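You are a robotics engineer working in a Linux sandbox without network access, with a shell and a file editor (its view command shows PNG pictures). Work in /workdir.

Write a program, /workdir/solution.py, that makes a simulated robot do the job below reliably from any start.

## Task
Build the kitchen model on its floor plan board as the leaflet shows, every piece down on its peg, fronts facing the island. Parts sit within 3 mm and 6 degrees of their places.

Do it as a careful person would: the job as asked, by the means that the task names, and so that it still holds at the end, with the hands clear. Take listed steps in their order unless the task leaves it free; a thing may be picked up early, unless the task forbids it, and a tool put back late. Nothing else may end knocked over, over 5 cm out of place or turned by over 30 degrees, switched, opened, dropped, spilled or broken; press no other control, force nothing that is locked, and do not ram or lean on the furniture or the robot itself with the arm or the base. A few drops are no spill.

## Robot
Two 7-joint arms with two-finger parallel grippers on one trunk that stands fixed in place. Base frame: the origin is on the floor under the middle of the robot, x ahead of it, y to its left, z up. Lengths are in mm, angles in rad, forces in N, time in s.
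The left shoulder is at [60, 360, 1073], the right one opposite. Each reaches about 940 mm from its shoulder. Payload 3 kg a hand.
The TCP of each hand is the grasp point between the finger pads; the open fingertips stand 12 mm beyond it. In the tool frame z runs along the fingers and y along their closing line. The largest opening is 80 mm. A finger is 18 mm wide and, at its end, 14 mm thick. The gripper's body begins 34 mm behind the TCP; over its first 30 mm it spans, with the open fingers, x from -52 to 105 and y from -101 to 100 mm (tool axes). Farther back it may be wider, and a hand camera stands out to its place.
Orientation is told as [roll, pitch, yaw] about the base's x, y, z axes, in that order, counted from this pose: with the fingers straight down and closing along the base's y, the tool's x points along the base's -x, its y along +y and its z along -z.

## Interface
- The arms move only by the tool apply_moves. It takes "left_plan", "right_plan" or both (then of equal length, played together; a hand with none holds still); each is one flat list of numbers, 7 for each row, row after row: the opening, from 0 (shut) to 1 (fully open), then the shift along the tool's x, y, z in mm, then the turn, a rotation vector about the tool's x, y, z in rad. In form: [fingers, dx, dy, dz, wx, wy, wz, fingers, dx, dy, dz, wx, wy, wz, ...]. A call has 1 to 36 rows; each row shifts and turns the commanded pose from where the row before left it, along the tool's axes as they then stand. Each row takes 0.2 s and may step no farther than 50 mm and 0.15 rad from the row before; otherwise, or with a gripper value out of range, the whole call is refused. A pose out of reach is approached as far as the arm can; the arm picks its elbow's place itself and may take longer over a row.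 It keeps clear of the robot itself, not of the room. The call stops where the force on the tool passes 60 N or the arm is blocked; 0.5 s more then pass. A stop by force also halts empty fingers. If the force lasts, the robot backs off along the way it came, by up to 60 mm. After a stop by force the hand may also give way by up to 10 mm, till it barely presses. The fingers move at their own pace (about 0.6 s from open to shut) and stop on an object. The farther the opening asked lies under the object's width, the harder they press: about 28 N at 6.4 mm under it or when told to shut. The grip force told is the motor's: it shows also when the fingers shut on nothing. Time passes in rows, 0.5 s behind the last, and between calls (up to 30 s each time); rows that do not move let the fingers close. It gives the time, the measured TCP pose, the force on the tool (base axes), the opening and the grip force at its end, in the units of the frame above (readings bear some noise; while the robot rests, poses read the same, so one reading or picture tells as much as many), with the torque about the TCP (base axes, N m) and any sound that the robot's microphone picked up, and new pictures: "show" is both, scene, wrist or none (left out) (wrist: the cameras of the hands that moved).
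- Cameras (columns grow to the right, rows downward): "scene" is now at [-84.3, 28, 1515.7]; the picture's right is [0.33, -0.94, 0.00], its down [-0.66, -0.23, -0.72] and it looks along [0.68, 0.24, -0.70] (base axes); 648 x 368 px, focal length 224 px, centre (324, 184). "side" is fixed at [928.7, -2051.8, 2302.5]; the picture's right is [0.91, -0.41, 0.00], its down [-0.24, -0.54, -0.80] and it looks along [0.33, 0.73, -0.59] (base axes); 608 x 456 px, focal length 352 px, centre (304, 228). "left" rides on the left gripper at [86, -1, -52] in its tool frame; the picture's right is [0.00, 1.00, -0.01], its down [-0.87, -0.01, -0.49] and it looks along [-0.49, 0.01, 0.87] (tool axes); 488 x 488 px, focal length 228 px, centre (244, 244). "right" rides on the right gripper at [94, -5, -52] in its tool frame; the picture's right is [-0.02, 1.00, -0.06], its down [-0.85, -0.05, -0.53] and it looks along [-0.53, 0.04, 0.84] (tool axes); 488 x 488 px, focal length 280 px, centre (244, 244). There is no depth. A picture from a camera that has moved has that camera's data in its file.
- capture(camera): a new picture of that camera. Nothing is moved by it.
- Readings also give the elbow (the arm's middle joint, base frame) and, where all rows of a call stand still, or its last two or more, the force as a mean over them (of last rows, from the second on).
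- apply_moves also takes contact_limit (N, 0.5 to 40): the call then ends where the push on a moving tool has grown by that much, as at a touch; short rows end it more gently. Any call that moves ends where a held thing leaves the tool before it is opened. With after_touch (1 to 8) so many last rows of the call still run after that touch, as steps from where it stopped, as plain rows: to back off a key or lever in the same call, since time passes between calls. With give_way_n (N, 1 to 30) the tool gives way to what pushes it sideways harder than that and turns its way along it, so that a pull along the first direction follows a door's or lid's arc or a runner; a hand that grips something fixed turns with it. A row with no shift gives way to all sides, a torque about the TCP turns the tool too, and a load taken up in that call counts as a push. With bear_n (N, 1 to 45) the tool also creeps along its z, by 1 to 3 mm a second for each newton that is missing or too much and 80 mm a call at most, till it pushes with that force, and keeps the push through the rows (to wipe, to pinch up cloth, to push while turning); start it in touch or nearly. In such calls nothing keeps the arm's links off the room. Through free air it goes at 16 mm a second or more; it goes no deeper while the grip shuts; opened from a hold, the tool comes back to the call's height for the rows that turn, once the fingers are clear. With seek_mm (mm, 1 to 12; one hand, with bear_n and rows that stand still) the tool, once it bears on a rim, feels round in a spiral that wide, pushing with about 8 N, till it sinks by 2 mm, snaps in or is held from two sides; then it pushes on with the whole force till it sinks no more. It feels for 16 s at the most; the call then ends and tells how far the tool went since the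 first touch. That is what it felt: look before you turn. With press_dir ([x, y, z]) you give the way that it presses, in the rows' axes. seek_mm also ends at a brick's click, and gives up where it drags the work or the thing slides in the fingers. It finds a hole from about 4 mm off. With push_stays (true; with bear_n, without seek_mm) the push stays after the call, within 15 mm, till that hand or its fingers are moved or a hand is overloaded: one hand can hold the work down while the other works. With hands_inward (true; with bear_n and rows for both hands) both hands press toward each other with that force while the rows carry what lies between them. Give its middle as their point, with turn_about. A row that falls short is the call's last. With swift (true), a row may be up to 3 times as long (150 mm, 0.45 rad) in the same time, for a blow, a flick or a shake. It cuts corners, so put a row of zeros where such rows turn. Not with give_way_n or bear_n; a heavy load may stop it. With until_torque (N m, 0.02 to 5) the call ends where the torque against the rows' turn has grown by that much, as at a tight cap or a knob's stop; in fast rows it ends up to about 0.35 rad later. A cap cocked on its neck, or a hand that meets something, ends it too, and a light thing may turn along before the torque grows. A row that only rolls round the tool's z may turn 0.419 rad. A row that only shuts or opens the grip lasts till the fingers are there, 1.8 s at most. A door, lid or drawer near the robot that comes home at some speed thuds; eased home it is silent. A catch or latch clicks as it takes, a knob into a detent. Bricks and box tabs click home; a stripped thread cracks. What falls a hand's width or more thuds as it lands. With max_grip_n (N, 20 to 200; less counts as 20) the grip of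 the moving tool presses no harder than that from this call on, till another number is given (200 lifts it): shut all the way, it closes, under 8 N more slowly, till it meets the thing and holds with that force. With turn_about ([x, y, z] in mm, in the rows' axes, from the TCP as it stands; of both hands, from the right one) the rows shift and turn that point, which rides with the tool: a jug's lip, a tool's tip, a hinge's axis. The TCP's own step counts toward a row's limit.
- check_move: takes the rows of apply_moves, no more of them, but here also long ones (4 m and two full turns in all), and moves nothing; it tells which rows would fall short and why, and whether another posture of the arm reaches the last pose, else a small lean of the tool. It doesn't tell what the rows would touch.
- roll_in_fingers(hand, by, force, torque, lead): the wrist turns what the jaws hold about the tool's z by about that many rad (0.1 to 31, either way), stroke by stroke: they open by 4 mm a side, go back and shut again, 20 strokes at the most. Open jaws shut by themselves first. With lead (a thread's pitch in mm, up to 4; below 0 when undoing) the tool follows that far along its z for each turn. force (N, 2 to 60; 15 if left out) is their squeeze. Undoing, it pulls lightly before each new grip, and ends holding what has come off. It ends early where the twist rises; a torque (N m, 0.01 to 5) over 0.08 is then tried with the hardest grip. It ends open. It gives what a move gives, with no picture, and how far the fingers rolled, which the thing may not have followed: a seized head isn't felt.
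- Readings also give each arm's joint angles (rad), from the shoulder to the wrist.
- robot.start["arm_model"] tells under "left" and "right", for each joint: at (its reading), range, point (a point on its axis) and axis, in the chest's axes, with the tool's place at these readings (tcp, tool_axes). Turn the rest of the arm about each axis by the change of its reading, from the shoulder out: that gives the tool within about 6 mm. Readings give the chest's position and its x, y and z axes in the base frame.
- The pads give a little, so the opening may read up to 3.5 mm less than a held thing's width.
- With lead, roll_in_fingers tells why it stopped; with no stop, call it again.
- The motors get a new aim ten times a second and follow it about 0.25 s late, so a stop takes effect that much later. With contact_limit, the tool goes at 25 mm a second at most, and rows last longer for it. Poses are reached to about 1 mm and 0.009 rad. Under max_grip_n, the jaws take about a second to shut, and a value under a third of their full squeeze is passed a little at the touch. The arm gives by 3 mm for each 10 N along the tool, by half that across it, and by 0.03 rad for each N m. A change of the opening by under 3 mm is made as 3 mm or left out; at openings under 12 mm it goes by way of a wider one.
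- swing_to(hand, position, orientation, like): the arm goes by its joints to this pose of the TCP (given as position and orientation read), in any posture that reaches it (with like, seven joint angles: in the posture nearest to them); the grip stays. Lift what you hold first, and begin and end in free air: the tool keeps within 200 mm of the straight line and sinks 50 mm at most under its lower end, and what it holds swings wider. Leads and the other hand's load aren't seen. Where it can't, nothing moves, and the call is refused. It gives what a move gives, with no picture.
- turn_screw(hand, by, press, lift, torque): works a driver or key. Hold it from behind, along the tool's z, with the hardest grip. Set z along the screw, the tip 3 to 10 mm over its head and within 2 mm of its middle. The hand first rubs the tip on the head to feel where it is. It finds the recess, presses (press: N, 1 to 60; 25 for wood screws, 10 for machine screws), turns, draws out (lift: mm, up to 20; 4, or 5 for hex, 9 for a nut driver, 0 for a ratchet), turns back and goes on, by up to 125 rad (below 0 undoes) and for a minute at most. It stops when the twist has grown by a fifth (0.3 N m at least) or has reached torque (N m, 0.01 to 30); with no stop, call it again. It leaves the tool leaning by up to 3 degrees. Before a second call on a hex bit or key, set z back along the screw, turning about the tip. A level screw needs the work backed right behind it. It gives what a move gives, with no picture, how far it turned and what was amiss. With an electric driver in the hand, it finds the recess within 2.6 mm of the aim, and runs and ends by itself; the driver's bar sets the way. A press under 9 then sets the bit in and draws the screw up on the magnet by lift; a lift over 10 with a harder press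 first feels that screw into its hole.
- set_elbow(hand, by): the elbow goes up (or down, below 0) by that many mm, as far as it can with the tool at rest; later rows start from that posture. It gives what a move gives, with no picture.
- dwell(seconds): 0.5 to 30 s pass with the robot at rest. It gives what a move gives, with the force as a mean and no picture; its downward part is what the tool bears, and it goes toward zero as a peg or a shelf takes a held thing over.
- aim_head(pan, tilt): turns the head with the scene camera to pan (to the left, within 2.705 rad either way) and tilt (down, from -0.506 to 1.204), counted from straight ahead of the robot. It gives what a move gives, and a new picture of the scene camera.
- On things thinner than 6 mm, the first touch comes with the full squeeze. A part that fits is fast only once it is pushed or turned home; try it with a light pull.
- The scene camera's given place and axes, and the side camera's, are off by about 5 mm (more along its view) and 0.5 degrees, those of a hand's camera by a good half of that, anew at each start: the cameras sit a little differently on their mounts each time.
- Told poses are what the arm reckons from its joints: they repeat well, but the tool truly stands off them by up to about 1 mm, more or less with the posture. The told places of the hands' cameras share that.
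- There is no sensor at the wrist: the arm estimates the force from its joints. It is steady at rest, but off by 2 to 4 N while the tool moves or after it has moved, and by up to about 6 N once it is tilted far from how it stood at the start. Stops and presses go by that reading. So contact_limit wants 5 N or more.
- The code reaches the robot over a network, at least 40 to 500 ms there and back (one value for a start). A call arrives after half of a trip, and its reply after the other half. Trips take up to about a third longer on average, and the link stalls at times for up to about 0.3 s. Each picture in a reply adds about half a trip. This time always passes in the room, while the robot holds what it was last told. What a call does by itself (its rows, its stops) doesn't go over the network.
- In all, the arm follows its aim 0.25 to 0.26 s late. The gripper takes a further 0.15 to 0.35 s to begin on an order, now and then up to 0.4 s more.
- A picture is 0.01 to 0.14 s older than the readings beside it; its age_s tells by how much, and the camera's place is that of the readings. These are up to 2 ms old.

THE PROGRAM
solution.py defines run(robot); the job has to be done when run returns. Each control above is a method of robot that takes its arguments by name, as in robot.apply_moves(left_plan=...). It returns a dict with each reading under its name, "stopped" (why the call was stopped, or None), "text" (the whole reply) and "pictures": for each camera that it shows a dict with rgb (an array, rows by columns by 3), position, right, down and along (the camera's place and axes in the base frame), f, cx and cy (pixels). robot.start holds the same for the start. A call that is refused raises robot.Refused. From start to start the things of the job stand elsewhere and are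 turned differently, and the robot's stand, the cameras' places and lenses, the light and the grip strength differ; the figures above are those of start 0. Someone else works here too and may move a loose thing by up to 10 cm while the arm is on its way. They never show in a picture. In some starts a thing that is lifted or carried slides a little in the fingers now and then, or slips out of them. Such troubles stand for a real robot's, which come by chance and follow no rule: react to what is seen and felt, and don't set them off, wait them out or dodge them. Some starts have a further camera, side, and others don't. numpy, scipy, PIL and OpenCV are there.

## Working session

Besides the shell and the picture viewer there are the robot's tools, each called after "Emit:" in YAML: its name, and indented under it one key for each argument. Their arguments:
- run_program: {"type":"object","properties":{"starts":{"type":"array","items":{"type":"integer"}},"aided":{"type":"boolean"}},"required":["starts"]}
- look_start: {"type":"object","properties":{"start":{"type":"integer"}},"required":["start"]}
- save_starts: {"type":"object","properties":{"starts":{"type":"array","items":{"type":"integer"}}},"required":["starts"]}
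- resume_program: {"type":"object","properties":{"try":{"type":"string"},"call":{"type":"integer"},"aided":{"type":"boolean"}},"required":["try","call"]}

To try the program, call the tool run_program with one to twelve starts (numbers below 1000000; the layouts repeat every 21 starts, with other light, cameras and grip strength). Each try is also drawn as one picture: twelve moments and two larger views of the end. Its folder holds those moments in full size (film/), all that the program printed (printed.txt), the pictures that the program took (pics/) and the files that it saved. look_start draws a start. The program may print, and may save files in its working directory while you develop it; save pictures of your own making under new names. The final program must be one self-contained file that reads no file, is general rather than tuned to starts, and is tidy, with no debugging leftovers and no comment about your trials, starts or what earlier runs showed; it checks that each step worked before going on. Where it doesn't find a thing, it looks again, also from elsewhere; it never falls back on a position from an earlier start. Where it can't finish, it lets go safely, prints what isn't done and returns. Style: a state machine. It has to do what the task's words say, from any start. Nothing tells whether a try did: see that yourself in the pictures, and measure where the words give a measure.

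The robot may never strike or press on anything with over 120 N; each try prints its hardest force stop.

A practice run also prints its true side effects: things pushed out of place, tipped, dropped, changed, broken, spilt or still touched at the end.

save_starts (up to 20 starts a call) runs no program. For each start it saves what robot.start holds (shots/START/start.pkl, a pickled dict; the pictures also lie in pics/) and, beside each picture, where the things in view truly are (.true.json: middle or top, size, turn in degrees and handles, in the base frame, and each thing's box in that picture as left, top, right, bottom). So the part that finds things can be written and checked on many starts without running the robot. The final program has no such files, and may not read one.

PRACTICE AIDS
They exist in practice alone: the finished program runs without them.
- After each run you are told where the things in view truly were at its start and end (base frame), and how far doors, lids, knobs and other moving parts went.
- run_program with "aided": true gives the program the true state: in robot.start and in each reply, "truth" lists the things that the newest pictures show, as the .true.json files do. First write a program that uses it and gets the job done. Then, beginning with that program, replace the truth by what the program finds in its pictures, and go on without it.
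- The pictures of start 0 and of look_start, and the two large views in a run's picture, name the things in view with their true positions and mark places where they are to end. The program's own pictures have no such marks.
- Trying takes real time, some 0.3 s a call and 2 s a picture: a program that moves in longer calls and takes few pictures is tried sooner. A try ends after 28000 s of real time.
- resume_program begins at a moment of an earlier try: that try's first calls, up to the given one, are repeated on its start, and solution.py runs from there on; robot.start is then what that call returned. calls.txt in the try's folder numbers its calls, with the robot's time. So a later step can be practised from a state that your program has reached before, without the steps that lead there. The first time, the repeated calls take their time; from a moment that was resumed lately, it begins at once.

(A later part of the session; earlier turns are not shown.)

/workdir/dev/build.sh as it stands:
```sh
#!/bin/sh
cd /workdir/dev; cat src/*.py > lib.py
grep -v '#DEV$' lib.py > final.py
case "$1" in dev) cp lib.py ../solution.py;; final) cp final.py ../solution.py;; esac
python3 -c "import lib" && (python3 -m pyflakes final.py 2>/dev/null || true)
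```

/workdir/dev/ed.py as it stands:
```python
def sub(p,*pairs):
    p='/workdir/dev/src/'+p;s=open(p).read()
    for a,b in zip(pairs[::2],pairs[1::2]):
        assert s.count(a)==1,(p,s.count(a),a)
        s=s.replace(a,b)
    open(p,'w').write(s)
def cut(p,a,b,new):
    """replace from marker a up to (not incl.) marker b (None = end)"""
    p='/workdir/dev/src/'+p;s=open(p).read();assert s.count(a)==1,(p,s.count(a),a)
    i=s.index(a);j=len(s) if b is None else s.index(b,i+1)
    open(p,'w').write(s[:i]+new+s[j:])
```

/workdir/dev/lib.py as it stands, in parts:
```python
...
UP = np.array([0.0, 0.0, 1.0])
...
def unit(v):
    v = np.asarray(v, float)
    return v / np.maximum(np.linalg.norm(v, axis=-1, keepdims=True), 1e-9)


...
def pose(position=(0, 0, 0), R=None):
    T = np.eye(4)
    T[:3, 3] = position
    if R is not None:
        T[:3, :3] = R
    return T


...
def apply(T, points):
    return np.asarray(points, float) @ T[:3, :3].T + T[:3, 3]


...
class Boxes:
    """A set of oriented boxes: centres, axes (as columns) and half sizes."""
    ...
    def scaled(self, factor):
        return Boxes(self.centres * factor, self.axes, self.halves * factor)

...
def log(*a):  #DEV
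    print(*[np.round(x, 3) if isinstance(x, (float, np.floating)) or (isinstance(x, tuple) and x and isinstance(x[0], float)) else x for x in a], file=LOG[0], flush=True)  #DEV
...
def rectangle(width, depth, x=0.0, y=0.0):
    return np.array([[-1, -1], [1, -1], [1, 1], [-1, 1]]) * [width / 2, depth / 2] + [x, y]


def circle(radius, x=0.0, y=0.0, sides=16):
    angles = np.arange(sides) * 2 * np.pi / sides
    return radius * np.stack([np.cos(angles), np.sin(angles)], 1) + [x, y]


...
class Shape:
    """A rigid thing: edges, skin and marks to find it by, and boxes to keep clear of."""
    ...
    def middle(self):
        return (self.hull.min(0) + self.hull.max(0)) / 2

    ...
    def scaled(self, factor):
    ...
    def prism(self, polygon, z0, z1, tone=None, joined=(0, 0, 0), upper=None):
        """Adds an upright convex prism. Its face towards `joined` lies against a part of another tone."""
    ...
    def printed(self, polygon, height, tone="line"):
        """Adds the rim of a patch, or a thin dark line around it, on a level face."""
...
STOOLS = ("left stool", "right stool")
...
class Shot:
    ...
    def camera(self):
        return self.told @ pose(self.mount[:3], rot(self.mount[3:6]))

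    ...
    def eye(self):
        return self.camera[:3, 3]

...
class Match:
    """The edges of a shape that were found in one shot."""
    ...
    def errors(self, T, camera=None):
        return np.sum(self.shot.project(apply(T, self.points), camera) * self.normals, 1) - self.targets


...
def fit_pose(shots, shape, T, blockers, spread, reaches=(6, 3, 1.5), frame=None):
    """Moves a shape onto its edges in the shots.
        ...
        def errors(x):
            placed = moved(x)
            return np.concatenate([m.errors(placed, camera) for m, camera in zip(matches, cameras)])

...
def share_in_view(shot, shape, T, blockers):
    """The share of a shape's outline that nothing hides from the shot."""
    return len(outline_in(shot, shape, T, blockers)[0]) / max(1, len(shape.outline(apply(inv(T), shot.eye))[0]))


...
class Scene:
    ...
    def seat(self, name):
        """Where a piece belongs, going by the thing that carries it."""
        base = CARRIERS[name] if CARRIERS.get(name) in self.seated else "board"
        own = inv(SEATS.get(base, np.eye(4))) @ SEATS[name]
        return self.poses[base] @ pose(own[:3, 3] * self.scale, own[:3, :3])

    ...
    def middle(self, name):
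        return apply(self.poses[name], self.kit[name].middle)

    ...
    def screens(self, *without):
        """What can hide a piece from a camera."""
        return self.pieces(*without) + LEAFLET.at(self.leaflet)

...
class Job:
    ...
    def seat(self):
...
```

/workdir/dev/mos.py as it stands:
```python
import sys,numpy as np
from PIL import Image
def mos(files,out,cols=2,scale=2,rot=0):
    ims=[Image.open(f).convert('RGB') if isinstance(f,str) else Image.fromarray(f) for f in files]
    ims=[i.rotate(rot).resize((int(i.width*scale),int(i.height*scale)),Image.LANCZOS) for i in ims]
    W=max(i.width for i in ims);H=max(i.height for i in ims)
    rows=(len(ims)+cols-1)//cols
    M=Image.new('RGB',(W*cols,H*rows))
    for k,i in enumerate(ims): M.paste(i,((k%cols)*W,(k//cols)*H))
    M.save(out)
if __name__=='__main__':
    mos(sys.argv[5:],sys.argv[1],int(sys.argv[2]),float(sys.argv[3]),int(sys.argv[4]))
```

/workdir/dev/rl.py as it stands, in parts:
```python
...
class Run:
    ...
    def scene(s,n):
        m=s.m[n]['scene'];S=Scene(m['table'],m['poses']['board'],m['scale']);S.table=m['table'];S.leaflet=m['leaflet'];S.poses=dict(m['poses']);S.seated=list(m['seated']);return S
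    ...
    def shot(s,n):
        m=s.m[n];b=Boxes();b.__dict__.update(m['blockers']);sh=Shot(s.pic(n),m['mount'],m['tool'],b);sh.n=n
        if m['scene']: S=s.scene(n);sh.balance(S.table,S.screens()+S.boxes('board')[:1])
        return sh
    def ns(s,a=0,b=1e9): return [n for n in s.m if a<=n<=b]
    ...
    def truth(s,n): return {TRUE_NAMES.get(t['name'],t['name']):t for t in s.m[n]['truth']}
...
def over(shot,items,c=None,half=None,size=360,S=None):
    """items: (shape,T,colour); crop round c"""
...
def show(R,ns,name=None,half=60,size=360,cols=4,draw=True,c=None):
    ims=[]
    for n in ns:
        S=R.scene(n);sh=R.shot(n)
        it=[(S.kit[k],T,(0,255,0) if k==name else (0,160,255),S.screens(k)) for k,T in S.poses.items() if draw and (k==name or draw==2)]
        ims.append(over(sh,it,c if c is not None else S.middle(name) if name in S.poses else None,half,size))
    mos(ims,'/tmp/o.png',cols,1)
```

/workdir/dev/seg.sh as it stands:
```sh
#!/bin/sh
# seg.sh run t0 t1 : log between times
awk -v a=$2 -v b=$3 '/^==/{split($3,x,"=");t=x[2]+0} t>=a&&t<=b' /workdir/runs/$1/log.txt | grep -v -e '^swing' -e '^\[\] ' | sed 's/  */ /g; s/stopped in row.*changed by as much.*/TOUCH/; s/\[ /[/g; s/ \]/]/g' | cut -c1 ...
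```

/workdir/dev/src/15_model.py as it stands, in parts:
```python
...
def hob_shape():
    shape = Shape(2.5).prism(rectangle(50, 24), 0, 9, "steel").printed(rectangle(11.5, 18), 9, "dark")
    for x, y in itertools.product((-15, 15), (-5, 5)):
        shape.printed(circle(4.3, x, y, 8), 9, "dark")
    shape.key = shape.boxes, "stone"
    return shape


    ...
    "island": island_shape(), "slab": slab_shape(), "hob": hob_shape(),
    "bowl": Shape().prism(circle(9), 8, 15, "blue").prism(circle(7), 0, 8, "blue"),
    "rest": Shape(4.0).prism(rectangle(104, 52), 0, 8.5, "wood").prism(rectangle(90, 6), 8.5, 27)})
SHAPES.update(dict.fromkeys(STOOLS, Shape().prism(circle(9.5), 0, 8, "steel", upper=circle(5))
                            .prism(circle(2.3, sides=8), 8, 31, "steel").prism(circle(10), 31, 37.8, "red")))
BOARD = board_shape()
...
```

View /tmp/o.png

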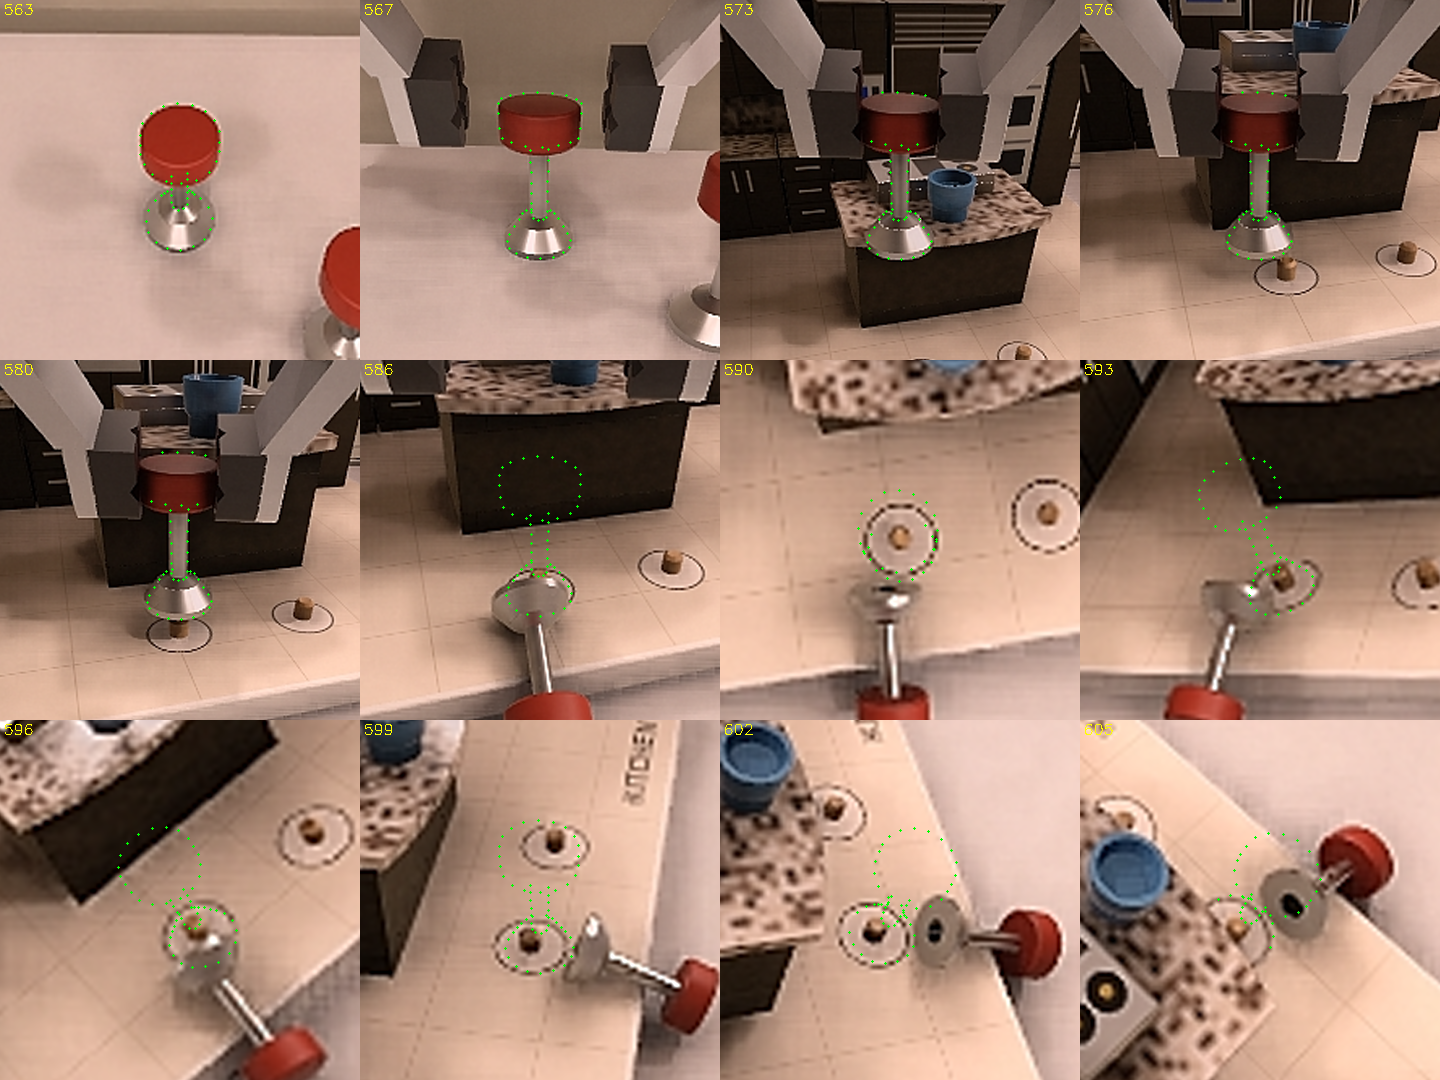

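```bash
cd /workdir/dev; python3 -c "
from rl import *
R=Run('012_start17');ims=[]
for n,name,h in [(567,'left stool',24),(576,'left stool',24)]+[(n,'bowl',16) for n in R.ns(512,532)[1:5:3]]+[(n,'hob',34) for n in R.ns(533,558)[1:5:3]]+[(n,'slab',55) for n in R.ns(484,511)[1:4:2]]:
    S=R.scene(n);ims.append(over(R.shot(n),[(S.kit[name],S.poses[name],(0,255,0))]*(n!=576),S.middle(name),h,380))
mos(ims,'/tmp/o.png',4,1)"; sh seg.sh 012_start17 697 795 | grep -e sight -e held -e base -e released -e closed -e ERR | grep -v board
```

```text
sight slab [0.4 0.55 0. 0. 0. -0.08] tool [-27.46 0.05 -109.66 0.06 0.1 0.22]
 ERR slab [0.5 0.2 -0.6] yaw -0.4 tilt 0.0 0
sight slab [0.16 0.51 0. 0. 0. -0.18] tool [0.51 0.1 -0.68 0.01 0.1 0.05]
 ERR slab [1. 0.2 -0.6] yaw -0.6 tilt 0.0 0
closed 32.5 33.03 [-0.4 0.5 -0.3]
held 0.684 [-0.03 -0.03 -0.09 -0.03 0.1 0.03] 0.733 [0.18 0.01 -0.39 -0.03 0.22 -0.02] [0.26 0. -0.46]
base island [0.48 0.32 0. -0. -0. -0.38] [1. 66.]
 ERR slab [0.9 -0.2 -0.] yaw 0.1 tilt 0.2 0
 ERR island [0.6 0. -0.] yaw 0.5 tilt 0.0 0
held 0.682 [-0.03 -0.21 -0.09 -0. 0.04 0.01] 0.719 [0.04 -0.18 -0.39 0.01 -0.35 -0.04] [-0.09 0. -0.28]
base island [0.32 0.14 0. -0. -0. -0.09] [1. 57.]
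 ERR slab [0.7 -0.1 0.4] yaw -0.5 tilt 0.2 0
 ERR island [0.7 -0.3 -0.] yaw 0.4 tilt 0.0 0
released slab [-0.27 -0.9 0. -0. 0. -0.7]
 ERR slab [0.6 -0.4 0.7] yaw -0.3 tilt 0.0 0
sight bowl [-0.2 -0.5 0. 0. 0. 0.] tool [0.15 1.01 -122.51 -0.11 0.17 0.14]
 ERR bowl [-0.7 -0.1 0.4] yaw 0.0 tilt 0.0 0
sight bowl [0.42 0.02 0. 0. 0. 0.] tool [0.37 0.42 -0.21 0.11 -0.11 0.02]
 ERR bowl [-0.2 -0.1 0.4] yaw 0.0 tilt 0.0 0
closed 15.5 16.987 [-1.8 -0.5 0.1]
held 0.266 [0.01 0.09 0.01 -0. 0.01 -0.] 0.553 [1.36 0.01 0.35 0. -6.08 0.] [-0.15 0. 0.24]
base slab [0.26 0.14 0. 0. 0. 0.24] [0.85 101.]
 ERR bowl [-0.1 -0.4 0.] yaw 0.0 tilt 0.2 0
 ERR slab [0.7 -0.6 0.7] yaw -0.1 tilt 0.0 0
held 0.427 [0. -0.07 0. 0. 0. 0.] 0.53 [0.77 -0.03 0.55 0. -7.42 0.] [-1.06 0. 0.4]
base slab [0.09 -0.02 0. 0. 0. 0.01] [0.85 95.]
 ERR bowl [0.2 -0.1 0.2] yaw 0.0 tilt 0.3 0
 ERR slab [0.7 -0.7 0.7] yaw -0.1 tilt 0.0 0
released bowl [-0.16 0.3 0. 0. 0. 0.]
 ERR bowl [-0.2 -0.4 0.6] yaw 0.0 tilt 0.0 0
sight hob [0.2 -0.41 0. 0. 0. -0.25] tool [0.59 2.53 -121.06 0. 0.17 -0.44]
 ERR hob [0.2 -0.1 0.6] yaw -0.2 tilt 0.0 0
sight hob [0.14 0.8 0. 0. 0. 0.6] tool [-0.8 2.96 0.74 -0. 0.11 0.15]
 ERR hob [-0.3 0.6 0.6] yaw 0.4 tilt 0.0 0
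closed 46.5 47.186 [-0.7 0.4 0.5]
held 0.607 [-0.02 0.11 -0.03 0.01 0.01 0.] 0.636 [0.53 0.11 -0.51 0.01 0.68 -0.] [0.68 0. -0.5]
base slab [-0.47 0. 0. -0. -0. -0.02] [1. 3.]
 ERR hob [0.9 0.1 0.4] yaw 0.5 tilt 0.2 0
 ERR slab [-0.3 -0.2 0.7] yaw -0.1 tilt 0.0 0
held 0.0 [0. -0. -0. 0. -0. 0.] 0.02 [0.13 -0. 0.18 -0. -19.9 0.] [-3.93 0. -0.77]
base slab [0. 0. 0. 0. 0. 0.] [0. 0.]
 ERR hob [1.3 -0. 0.3] yaw -0.0 tilt 0.2 0
 ERR slab [-0.3 -0.2 0.7] yaw -0.1 tilt 0.0 0
released hob [-1.05 0.72 0. 0. 0. 0.91]
 ERR hob [0.9 0. 0.7] yaw -0.2 tilt 0.0 0
```

View /tmp/o.png

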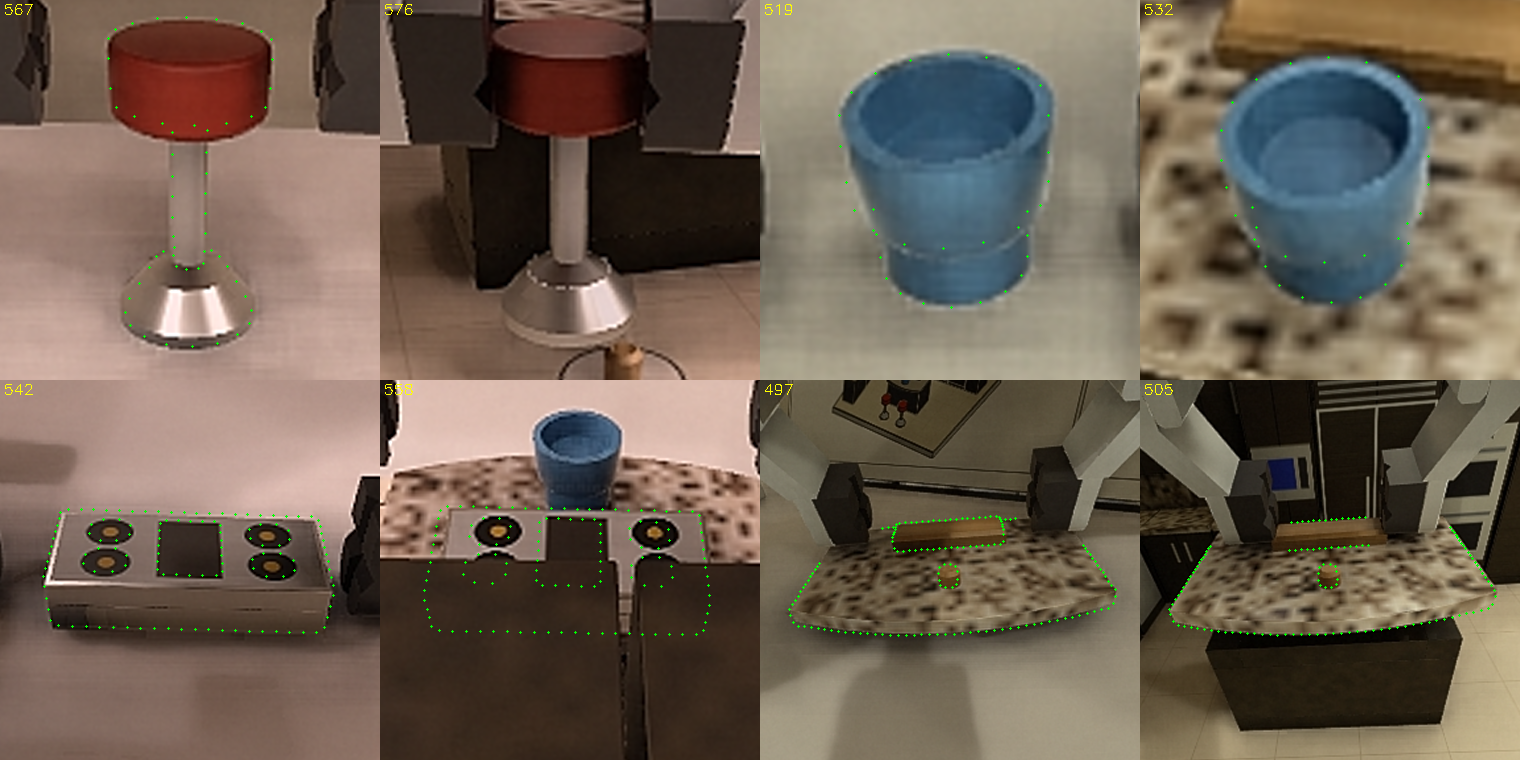

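```bash
cd /workdir/dev; cat > pf.py <<'E'
from rl import *
from scipy.optimize import minimize
def stool(p): return Shape(1.5).prism(circle(p[0]),0,p[1],"steel",UP).prism(circle(p[0]),p[1],p[2],"steel",-UP,circle(p[3])).prism(circle(p[4],sides=8),p[2],p[5],"steel").prism(circle(p[6]),p[5],p[7],"plain")
def bowl(p): return Shape(1.5).prism(circle(p[0]),p[1],p[2],"blue",upper=circle(p[3])).prism(circle(p[4]),0,p[1],"blue")
def hob(p):
    s=Shape(2.5).prism(rectangle(p[0],p[1]),0,p[2],"steel").printed(rectangle(p[3],p[4]),p[2],"dark")
    for x,y in itertools.product((-p[5],p[5]),(-p[6],p[6])): s.printed(circle(p[7],x,y,8),p[2],"dark")
    return s
def fit(make,p,views):
    p=np.array(p,float);T=[v[1] for v in views]
    for it in range(4):
        A=[];b=[]
        for i,(sh,_,sc) in enumerate(views):
            s=make(p).scaled(sc);T[i]=fit_pose([sh],s,T[i],Boxes(),[1,1,0,0,0,0],(4,3,2),pose(apply(T[i],s.middle),sh.camera[:3,:3]))
            m=Match(sh,s,T[i],Boxes(),5-it);idx=np.linalg.norm(s.samples[:,0][None]-m.points[:,None],axis=2).argmin(1)
            e=m.errors(T[i]);J=[]
            for k in range(len(p)):
                s2=make(p+1e-3*np.eye(len(p))[k]).scaled(sc)
                m.points=s2.samples[idx,0] if len(s2.samples)==len(s.samples) else s.samples[idx,0];J.append((m.errors(T[i])-e)/1e-3)
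            J=np.array(J).T;P=np.eye(len(e))-m.normals@np.linalg.pinv(m.normals);w=1/np.sqrt(1+(e/(3-it*.7))**2)
            A.append(P@J*w[:,None]);b.append(P@e*w)
        A=np.vstack(A+[np.eye(len(p))]);b=np.concatenate(b+[0*p]);p=p-np.linalg.lstsq(A,b,rcond=None)[0]
    print(make.__name__,len(views),p,b.std())
def views(name,runs,hi):
    out=[]
    for r,h in zip(runs,hi):
        for n in r.ns(0,h):
            m=r.m[n];S=m['scene']
            for k in (STOOLS if name=='stool' else [name]):
                if S and k in S['poses'] and np.linalg.norm(S['poses'][k][:3,3]-m['told'][:3,3])<200:
                    sh=r.shot(n);Sc=r.scene(n)
                    if share_in_view(sh,Sc.kit[k],Sc.poses[k],Sc.screens(k))>.7: out.append((sh,Sc.poses[k],Sc.scale))
    return out
if __name__=='__main__':
    runs=[Run('012_start17'),Run('012_start6'),Run('012_start16')];hi=[574,999,700]
    fit(stool,[9.5,2,8,5.8,2.5,28.8,10,37.8],views('stool',runs,hi))
    fit(bowl,[7.5,7,15,9,7],views('bowl',runs,hi))
    fit(hob,[50,24,9,11.5,18,15,5,4.3],views('hob',runs,hi))
E
python3 pf.py; python3 sm.py 012_start16 0 3300 420
```

```text
stool 4 [10.24  1.54  8.48  4.11  2.45 29.05  9.89 37.24] 0.39645465789896656
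bowl 6 [ 8.13  5.77 14.73  8.77  7.52] 0.4769438256664607
hob 3 [49.14 23.33  9.27 11.55 18.34 14.88  4.95  4.69] 0.3619522707466089
##### 012_start16
 L6 L6
75 SEARCH L23 unsure [microwave, dishwasher] missing [] L4 unsure [microwave, dishwasher] missing [] L4 unsure [microwave, dishwasher] missing [] L4 unsure [dishwasher] missing []
298 #175 corner L !!#182 CARRY was stopped ( 8 (left hand): the held thing left the tool; 
329 SEARCH MOVED#182[corner 14 -84 0 y-10 t0] L7 found [corner] unsure [] missing []
349 #208 corner L (0.2,-0.1:0.3)
382 #229 narrow cabinet L>tbl
407 #250 narrow cabinet L (-0.3,0.2:0.1)
432 #271 drawers L>tbl
458 #293 drawers L (-0.3,0.2:4.9) (1.1,-0.5:7.1) MOVED#313[narrow cabinet 0 1 2 y-1 t4] (-2.5,-0.6:6.4) MOVED#320[narrow cabinet -1 -1 -2 y1 t0] (1.0,1.1:6.8) (-0.8,-1.7:5.4) MOVED#332[narrow cabinet 0 -2 -2 y0 t0] (-1.8,1.6:6.4) (1.6,-0.4:6.0) E#348[draw 0.8 -6.4 3.1 y-0 t16/0] !!#348 SEAT was stopped (it fell short) MOVED#348[board 2 6 0 y2 t0] MOVED#348[corner -2 17 4 y0 t15] MOVED#348[narrow cabinet 0 17 3 y0 t12
529 SEARCH L8 found [narrow cabinet] unsure [] missing [] E#387[narr -270.8 110.6 -8.8 y-126 t90/12]
557 #387 narrow cabinet L>tbl E#393[narr -272.1 107.9 -8.8 y-121 t90/12]
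580 SEARCH L5 found [narrow cabinet] unsure [narrow cabinet] missing [] L3 found [narrow cabinet] unsure [] missing [] E#425[narr 316.7 285.1 -8.8 y179 t90/12] !!#425 CHOOSE no hand can get the narrow cabinet to its peg
631 SEARCH L5 found [] unsure [] missing [narrow cabinet] L24 found [narrow cabinet] unsure [] missing []
756 #519 narrow cabinet L (-0.2,-0.3:0.1)
805 SEARCH L7 found [] unsure [] missing []
828 #568 drawers L E#584[draw 0.2 -0.1 3.2 y-0 t7/0] (-1.8,-0.0:10.0) E#591[draw -0.4 -0.7 3.7 y0 t0/6] !!#591 SEAT was stopped (it fell short) MOVED#591[narrow cabinet -1 6 4 y0 t12]
870 SEARCH L7 found [] unsure [] missing []
899 #628 narrow cabinet L E#631[narr -0.1 -2.6 1.8 y1 t2/12] E#635[narr -0.6 -1.5 1.8 y3 t2/12] !!#641 CARRY the narrow cabinet has slid too far in the fingers
928 SEARCH L7 found [narrow cabinet] unsure [] missing []
956 #676 corner L E#679[corn 0.4 -3.6 0.8 y9 t7/15] E#683[corn -0.5 -3.3 0.8 y14 t7/15] E#689[corn -1.7 0.2 -3.3 y-0 t19/14] (0.1,0.5:4.8) (-1.7,-0.1:6.5) (1.7,-0.8:4.8) (-0.3,-1.9:6.5) (1.6,1.3:0.8)
1007 #715 narrow cabinet L (0.2,0.1:5.2) E#736[narr -0.1 -1.1 1.6 y-0 t5/0] (-1.6,0.2:9.2) E#741[narr -0.6 -0.7 1.8 y-0 t0/5] (2.3,-0.4:2.8)
1048 #747 drawers L E#761[draw 0.1 -6.6 -0.2 y0 t19/1] !!#761 CARRY was stopped (it fell short) E#767[draw 4.4 0.4 -3.0 y0 t40/49] E#770[draw 0.5 0.3 -4.3 y0 t0/9]
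1083 #775 drawers L (-0.3,0.5:-0.3)
1114 #798 dishwasher R>tbl
1148 SEARCH L7 found [dishwasher] unsure [] missing []
1184 #850 dishwasher L (0.3,0.5:0.0)
1218 #871 sink L !!#879 CARRY was stopped ( 5 (left hand): the held thing left the tool; 
1236 SEARCH L6 found [sink] unsure [] missing []
1254 #902 sink L>tbl E#914[sink -0.5 0.1 -4.4 y-0 t102/90] E#919[sink -0.7 0.6 1.8 y-0 t73/77]
1292 SEARCH L6 found [sink] unsure [] missing []
1312 #943 sink L>tbl
1347 SEARCH L7 found [sink] unsure [] missing []
1371 #985 sink L>tbl
1403 SEARCH L7 found [sink] unsure [] missing []
1431 #1030 sink L (-0.0,0.6:0.0)
1464 #1051 wide cabinet L (-0.5,0.2:5.2) (0.7,-0.4:6.2) (-1.7,-0.5:0.3)
1503 #1084 wall L (0.0,0.1:-0.1)
1536 #1106 microwave L (-0.3,0.5:-0.1)
1572 #1130 fridge L (0.1,-0.4:0.0)
1600 #1151 oven L (-0.1,-0.3:0.4)
1631 #1175 pantry L (-0.2,-0.4:-0.1)
1659 #1196 island L (0.0,-0.1:-0.1)
1684 #1217 slab R (-0.4,-0.0:-1.0)
1719 #1243 bowl R E#1260[bowl -0.2 0.6 -0.1 y-0 t9/0] (0.3,-0.4:-0.4)
1750 #1269 hob R E#1283[slab 2.4 1.1 0.8 y-0 t0/0] E#1286[slab 2.4 1.1 0.8 y-0 t0/0] (-0.5,0.0:3.1) (1.9,0.4:4.2) (-1.7,-0.7:-0.1) E#1309[hob 1.7 0.5 0.7 y0 t0/0]
1796 SEARCH L7 found [island, slab] unsure [island] missing [] L3 found [] unsure [] missing [island] L24 found [island] unsure [island] missing [] L3 found [island] unsure [island] missing [] E#1435[isla 43.5 1.9 17.6 y-85 t90/0]
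1985 #1435 bowl L>tbl
1999 SEARCH L7 found [island] unsure [island] missing [] L3 found [island] unsure [island] missing [] L3 found [island] unsure [island] missing [] L2 found [island] unsure [island] missing [] E#1484[isla 23.4 77.6 2.2 y89 t180/0]
2056 #1484 bowl L>tbl E#1497[bowl 0.6 -3.1 -2.4 y-0 t8/0] E#1497[slab -179.3 -407.6 -38.1 y-50 t19/0] E#1500[bowl 0.1 -1.4 -1.3 y-0 t2/8] E#1500[slab -179.3 -407.6 -38.1 y-50 t19/0]
2085 #1505 hob L>tbl E#1518[slab -179.3 -407.6 -38.1 y-49 t19/0] E#1521[slab -179.3 -407.6 -38.1 y-49 t19/0]
2110 SEARCH L7 found [island] unsure [island] missing [] L2 found [island] unsure [island] missing [] L3 found [] unsure [] missing [island] L24 found [island] unsure [island] missing [] E#1649[isla 23.0 77.9 2.2 y90 t0/0] !!#1649 CHOOSE no hand can get the island to its peg
2281 SEARCH L6 found [] unsure [] missing [] !!#1673 CHOOSE no hand can get the island to its peg
2329 SEARCH L6 found [] unsure [] missing [] !!#1691 CHOOSE no hand can get the island to its peg
2351 SEARCH L7 found [] unsure [] missing [] !!#1716 CHOOSE no hand can get the island to its peg
2391 SEARCH L6 found [] unsure [] missing [] !!#1740 CHOOSE no hand can get the island to its peg
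2432 SEARCH L6 found [] unsure [] missing [island] L24 found [] unsure [] missing [island] L24 found [island] unsure [island] missing [] L3 found [island] unsure [island] missing [] E#1927[isla 23.1 77.4 2.2 y88 t0/0] !!#1927 CHOOSE no hand can get the island to its peg
2678 SEARCH L6 found [] unsure [] missing []
2722 #1947 wall L>tbl
2745 #1967 island L>tbl E#1971[isla 23.2 77.0 2.2 y89 t0/0]
2749 SEARCH L6 found [island] unsure [island] missing [] L3 found [island] unsure [island] missing [] L3 found [] unsure [] missing [island] L24 found [] unsure [] missing [island]
2892 #2091 wall L
2915 SEARCH L7 found [island] unsure [island] missing [] L3 found [island] unsure [island] missing [] L2 found [island] unsure [island] missing [] L2 found [island] unsure [island] missing [] E#2141[isla 38.8 63.5 2.2 y-0 t0/0]
2973 #2141 wall L (0.4,0.4:-0.1)
3002 #2161 island R E#2169[isla 39.1 63.1 2.2 y-0 t0/0] E#2173[isla 39.1 63.1 2.2 y-0 t0/0] !!#2173 GRASP the fingers haven't got the island squarely
3029 SEARCH L6 found [] unsure [] missing []
3063 #2198 island L E#2201[isla 39.5 63.8 2.2 y-1 t0/0] E#2205[isla 38.9 63.8 2.2 y-2 t0/0] !!#2205 GRASP the fingers haven't got the island squarely
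3078 SEARCH L6 found [] unsure [] missing []
3098 #2227 fridge L E#2239[frid 0.5 0.0 21.6 y0 t0/0] !!#2239 CARRY was stopped (it fell short) MOVED#2239[oven 6 -55 -11 y180 t97] MOVED#2239[pantry 6 -62 -43 y180 t97] E#2245[frid 1.1 0.5 2.1 y-0 t2/2]
3133 SEARCH L6 found [oven, island] unsure [oven, island] missing [] L4 found [oven, island] unsure [oven, island] missing [] L4 found [oven, island] unsure [oven, island] missing [] L4 found [oven, island] unsure [oven, island] missing [] E#2324[oven 4.6 -34.2 -35.8 y-91 t90/97] E#2324[isla 23.2 77.3 2.2 y90 t0/0]
3253 #2324 fridge R
```

```bash
cd /workdir/dev; sh seg.sh 012_start16 458 528 | grep -v -e 'ERR board' -e presence| head -80;python3 -c "
from rl import *
R=Run('012_start16');show(R,R.ns(298,348)[:12],'drawers',42,draw=2)"
```

```text
== CHOOSE t=458.4
route drawers 0.25 0.942
move drawers left tool [667.03 393.15 784.51] [0. 0. -1.] 27.878 44.878 grip [0. 0. 38.25] to [717.81 158.11 757.41] True 0.0
== REACH t=458.4
 pic 297 left
sight drawers [0.18 -0.36 0. 0. -0. -0.11] tool [0.04 -0.18 -97.19 -0.11 0.11 -0.22]
 ERR drawers [-0.3 -0. 0.6] yaw 0.4 tilt 0.0 0
== GRASP t=462.8
 pic 301 left
sight drawers [0.47 0.03 0. 0. 0. 0.29] tool [-0.1 -0.11 -0.69 -0.11 0.11 0.07]
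 ERR drawers [-0.3 -0.5 0.6] yaw 0.7 tilt 0.0 0
closed 27.3 27.878 [-0.1 0.9 0.9]
== CARRY t=470.8
 TRUE moved drawers [667.0, 393.0, 767.0] -> [719.0, 152.0, 833.0] -90.0 -> -88.0 tilt 0
 pic 306 left
held 0.71 [0. 0.3 -0.01 0.01 0.09 -0.] 0.783 [-0.06 0.28 0.2 0.02 1.08 0.] [0.68 0. 0.19]
base board [0.23 0.19 0. 0. 0. 0.05] [0.91 407.]
 ERR drawers [-0. 0. 0.4] yaw 0.1 tilt 0.3 0
 TRUE moved drawers [719.0, 152.0, 833.0] -> [719.0, 152.0, 790.0] -88.0 -> -88.0 tilt 0
 pic 309 left
held 0.393 [-0.01 0.16 -0.01 0.02 0.02 -0.01] 0.418 [-0.27 0.16 0.35 0.02 1.08 -0.01] [0.46 0. 0.35]
base board [0.13 0. 0. 0. 0. -0.] [0.9 324.]
 ERR drawers [-0.1 0.2 0.6] yaw 0.1 tilt 0.3 0
== SEAT t=476.8
press [-0.57 0.27 -4.95 0.12 0.29 -0.23] [0. 0.5 0.9] TOUCH
tried drawers [-0.28 0.19 -0.] 4.948
 TRUE moved drawers [719.0, 152.0, 790.0] -> [718.0, 157.0, 788.0] -88.0 -> -88.0 tilt 0
 pic 313 left
held 0.244 [0.04 0.23 0.05 -0. -0.05 0.] 0.32 [-11.04 -0. 5.5 0.01 -8.55 -0.01] [-16.84 0. 5.07]
base board [-0.28 0.11 0. 0. 0. -0.02] [0.89 343.]
 ERR drawers [0.1 0.4 0.7] yaw 0.1 tilt 0.3 0
press [1.38 -0.37 -7.15 -0.11 -0.29 0.33] [1.1 -0.6 0.3] TOUCH
tried drawers [1.09 -0.5 0.] 7.148
 TRUE moved narrow cabinet [717.0, 189.0, 778.0] -> [717.0, 190.0, 780.0] -88.0 -> -89.0 tilt 4
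 TRUE moved drawers [718.0, 157.0, 788.0] -> [718.0, 160.0, 788.0] -88.0 -> -89.0 tilt 0
 pic 320 left
held 0.198 [-0. 0.16 0. 0.02 0.02 -0.01] 0.261 [1.1 -0.34 -1.66 0.03 8.4 -0.02] [6.8 0. -2.08]
base board [0.17 -0.42 0. 0. 0. -0.01] [0.9 343.]
 ERR drawers [-0.3 -0.6 0.3] yaw 0.5 tilt 0.1 0
press [-2.95 -0.1 -6.45 0. -0.11 -0.15] [-0.2 1.8 -0.2] TOUCH
tried drawers [-2.55 -0.58 -0.01] 6.448
 TRUE moved narrow cabinet [717.0, 190.0, 780.0] -> [716.0, 189.0, 778.0] -89.0 -> -88.0 tilt 0
 TRUE moved drawers [718.0, 160.0, 788.0] -> [717.0, 155.0, 788.0] -89.0 -> -88.0 tilt 0
 pic 325 left
held 0.29 [-0.03 0.36 -0.04 0.01 0.05 0.] 0.303 [0.96 0.22 -0.42 0.02 1.57 -0.01] [2.03 0. -0.43]
base board [-0.17 0.3 0. 0. 0. 0.02] [0.89 336.]
 ERR drawers [-0.3 0.1 0.1] yaw -0.0 tilt 0.1 0
press [1.02 1.54 -6.85 0. 0.11 -0.13] [-0.4 -1.6 -0.4] TOUCH
tried drawers [1.02 1.14 0.] 6.848
 TRUE moved drawers [717.0, 155.0, 788.0] -> [719.0, 159.0, 787.0] -88.0 -> -88.0 tilt 0
 pic 332 left
held 0.267 [0.01 0.3 0.01 0.02 -0.01 -0.] 0.322 [-13.27 0. 6.11 0.01 -11.92 -0.01] [-21.34 0. 5.27]
base board [0.17 0.14 0. 0. 0. 0.01] [0.86 348.]
 ERR drawers [-0. 0.3 0.6] yaw -0.1 tilt 0.0 0
press [-0.6 -1.86 -5.45 -0.52 -0.11 -0.12] [1.4 0.6 1.5] TOUCH
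tried drawers [-0.78 -1.71 -0.] 5.448
 TRUE moved narrow cabinet [716.0, 190.0, 780.0] -> [716.0, 188.0, 778.0] -88.0 -> -88.0 tilt 0
 TRUE moved drawers [719.0, 159.0, 787.0] -> [716.0, 157.0, 788.0] -88.0 -> -88.0 tilt 0
 pic 337 left
held 0.267 [-0.01 0.46 -0.02 0. 0.04 0.01] 0.301 [-4.38 0. 0.08 0.01 -13.14 -0.01] [-13.25 0. -0.93]
base board [-0.12 -0.14 0. 0. 0. 0.02] [0.87 340.]
 ERR drawers [0.2 0.2 0.5] yaw -0.0 tilt 0.5 0
press [-1.93 1.64 -6.45 -0. -0.23 -0.09] [0.1 1.7 1.2] TOUCH
tried drawers [-1.8 1.65 -0.] 6.448
 TRUE moved drawers [716.0, 157.0, 788.0] -> [720.0, 156.0, 789.0] -88.0 -> -88.0 tilt 0
 pic 341 left
held 0.339 [-0.01 0.02 -0.01 0.02 0.04 -0.01] 0.395 [-0.5 0.07 -2.55 0.02 -14.09 -0.01] [-10.01 0. -3.72]
base board [0.04 -0.34 0. 0. 0. -0.01] [0.89 325.]
 ERR drawers [-0.2 0.2 0.] yaw -0.0 tilt 0.2 0
press [1.68 -0.31 -6.05 -0. -0.11 0.02] [0. 1.8 0.] TOUCH
tried drawers [1.63 -0.36 0.] 6.048
 TRUE moved drawers [720.0, 156.0, 789.0] -> [717.0, 160.0, 789.0] -88.0 -> -88.0 tilt 0
 pic 348 left
held 0.249 [0.03 0.06 0.04 0.01 -0.04 -0.01] 0.366 [-1. 0. -2.42 0.02 -16.37 -0.01] [-12. 0. -3.99]
base board [-0.61 -0.13 0. 0. 0. 0.12] [0.87 315.]
 ERR drawers [0.8 -6.4 3.1] yaw -0.1 tilt 16.5 0
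TROUBLE SEAT the left arm was stopped (it fell short)
== RECOVER t=514.7
== CARRY t=515.9
 TRUE moved board [655.0, 122.0, 759.0] -> [657.0, 128.0, 759.0] -88.0 -> -86.0 tilt 0
```

View /tmp/o.png

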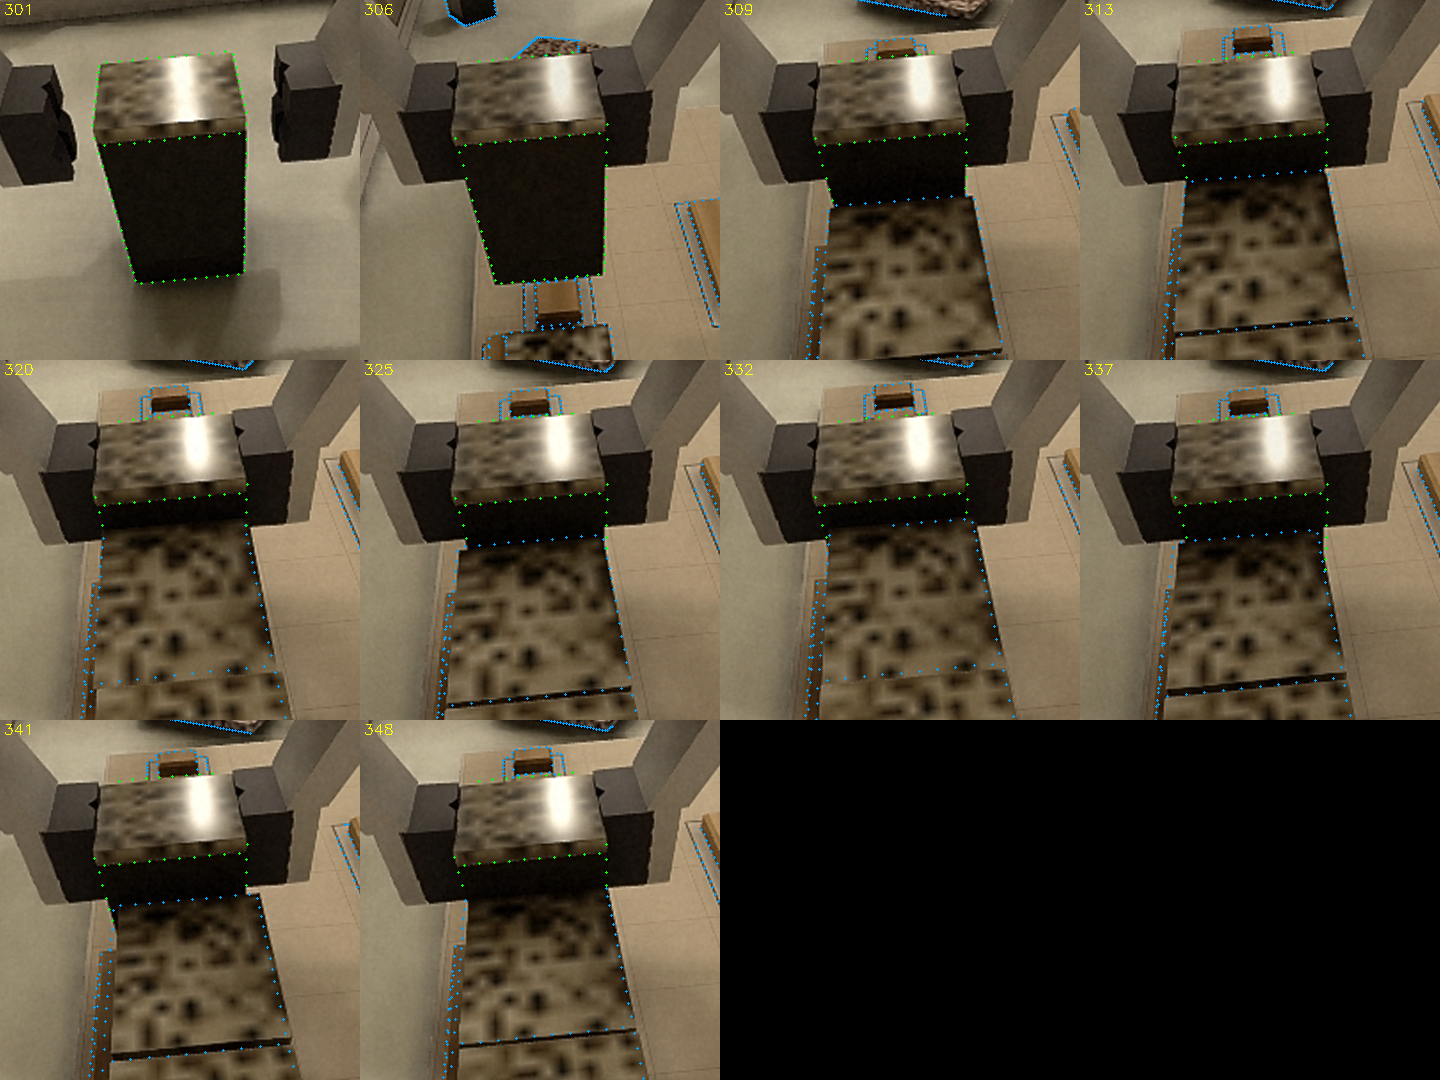

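```bash
cd /workdir/dev; python3 - <<'E'
from ed import *
sub('15_model.py','''Shape().prism(circle(9), 8, 15, "blue").prism(circle(7), 0, 8, "blue")''','''Shape().prism(circle(7.9), 5.8, 14.9, "blue", upper=circle(8.8)).prism(circle(7.4), 0, 5.8, "blue")''',
'''Shape().prism(circle(9.5), 0, 8, "steel", upper=circle(5))
                            .prism(circle(2.3, sides=8), 8, 31, "steel").prism(circle(10), 31, 37.8, "red")))''',
'''Shape().prism(circle(10), 0, 1.6, "steel", UP)
                            .prism(circle(10), 1.6, 8, "steel", -UP, circle(5)).prism(circle(2.4, sides=8), 8, 29, "steel")
                            .prism(circle(9.9), 29.2, 37.4, "red")))''',
'''prism(rectangle(50, 24), 0, 9, "steel").printed(rectangle(11.5, 18), 9, "dark")''','''prism(rectangle(49.4, 23.5), 0, 9, "steel").printed(rectangle(11.6, 18.3), 9, "dark")''','circle(4.3, x, y, 8)','circle(4.7, x, y, 8)')
E
sh build.sh; cat > hv.py <<'E'
from rl import *
import re
def moves(R):
    """per move: name, seatflag, sight pics, hover pics, release pic"""
    out=[];st=''
    for l in open(R.d+'/log.txt'):
        if l.startswith('=='): st=l.split()[1]
        elif l.startswith('move '): out.append(dict(name=re.match(r'move (.*) (left|right) tool',l)[1],seat='True' in l,sight=[],hover=[],press=[],rel=None,bad=False))
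        elif l.startswith('TROUBLE') and out: out[-1]['bad']=True
        elif l.startswith('  pic') and out and not out[-1]['bad']:
            n=int(l.split()[1]);m=out[-1]
            if st in('REACH','GRASP'): m['sight'].append(n)
            elif st=='CARRY': m['hover'].append(n)
            elif st=='SEAT': m['press'].append(n)
            elif st=='RELEASE': m['rel']=n
    return out
if __name__=='__main__':
  for r in sorted(glob.glob('/workdir/runs/'+sys.argv[1])):
    R=Run(r[14:]);E={}
    for m in moves(R):
        if m['rel'] and m['seat'] and m['name'] in R.truth(m['rel']) and m['name'] in R.truth(m['hover'][0]):
            n=m['hover'][0];S=R.scene(n);k=m['name'];t=R.m[n]['tool'];x=unit(t[:3,0]*[1,1,0]);A=np.array([x,np.cross(x,UP),UP])
            a=A@(S.middle(k)-R.truth(n)[k]['centre']);S=R.scene(m['rel'])
            b=A@(apply(S.seat(k),S.kit[k].middle)-R.truth(m['rel'])[k]['centre'])
            if max(abs(a).max(),abs(b).max())<2.5: E.setdefault(R.m[n]['cam'],[]).append([*a,*b])
    for h,v in E.items(): print(r[14:],h,len(v),'held,seat err',np.mean(v,0),np.std(v,0))
E
python3 hv.py '012*'
```

```text
012_start16 left 15 held,seat err [-0.2   0.04  0.23  0.14 -0.04  0.68] [0.46 0.46 0.29 0.64 0.38 0.12]
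012_start16 right 3 held,seat err [-0.19 -0.03  0.02 -0.54  0.09  0.61] [0.56 0.14 0.27 0.45 0.2  0.12]
012_start17 left 9 held,seat err [ 0.03  0.12  0.04  0.13  0.41 -0.04] [0.59 0.44 0.36 0.49 0.45 0.41]
012_start17 right 6 held,seat err [-0.18 -0.26 -0.06 -0.06 -0.14  0.45] [0.39 0.19 0.27 0.7  0.51 0.11]
012_start6 right 2 held,seat err [-0.33 -0.15  0.44 -0.2  -0.25  0.78] [0.12 0.33 0.3  0.04 0.48 0.  ]
```

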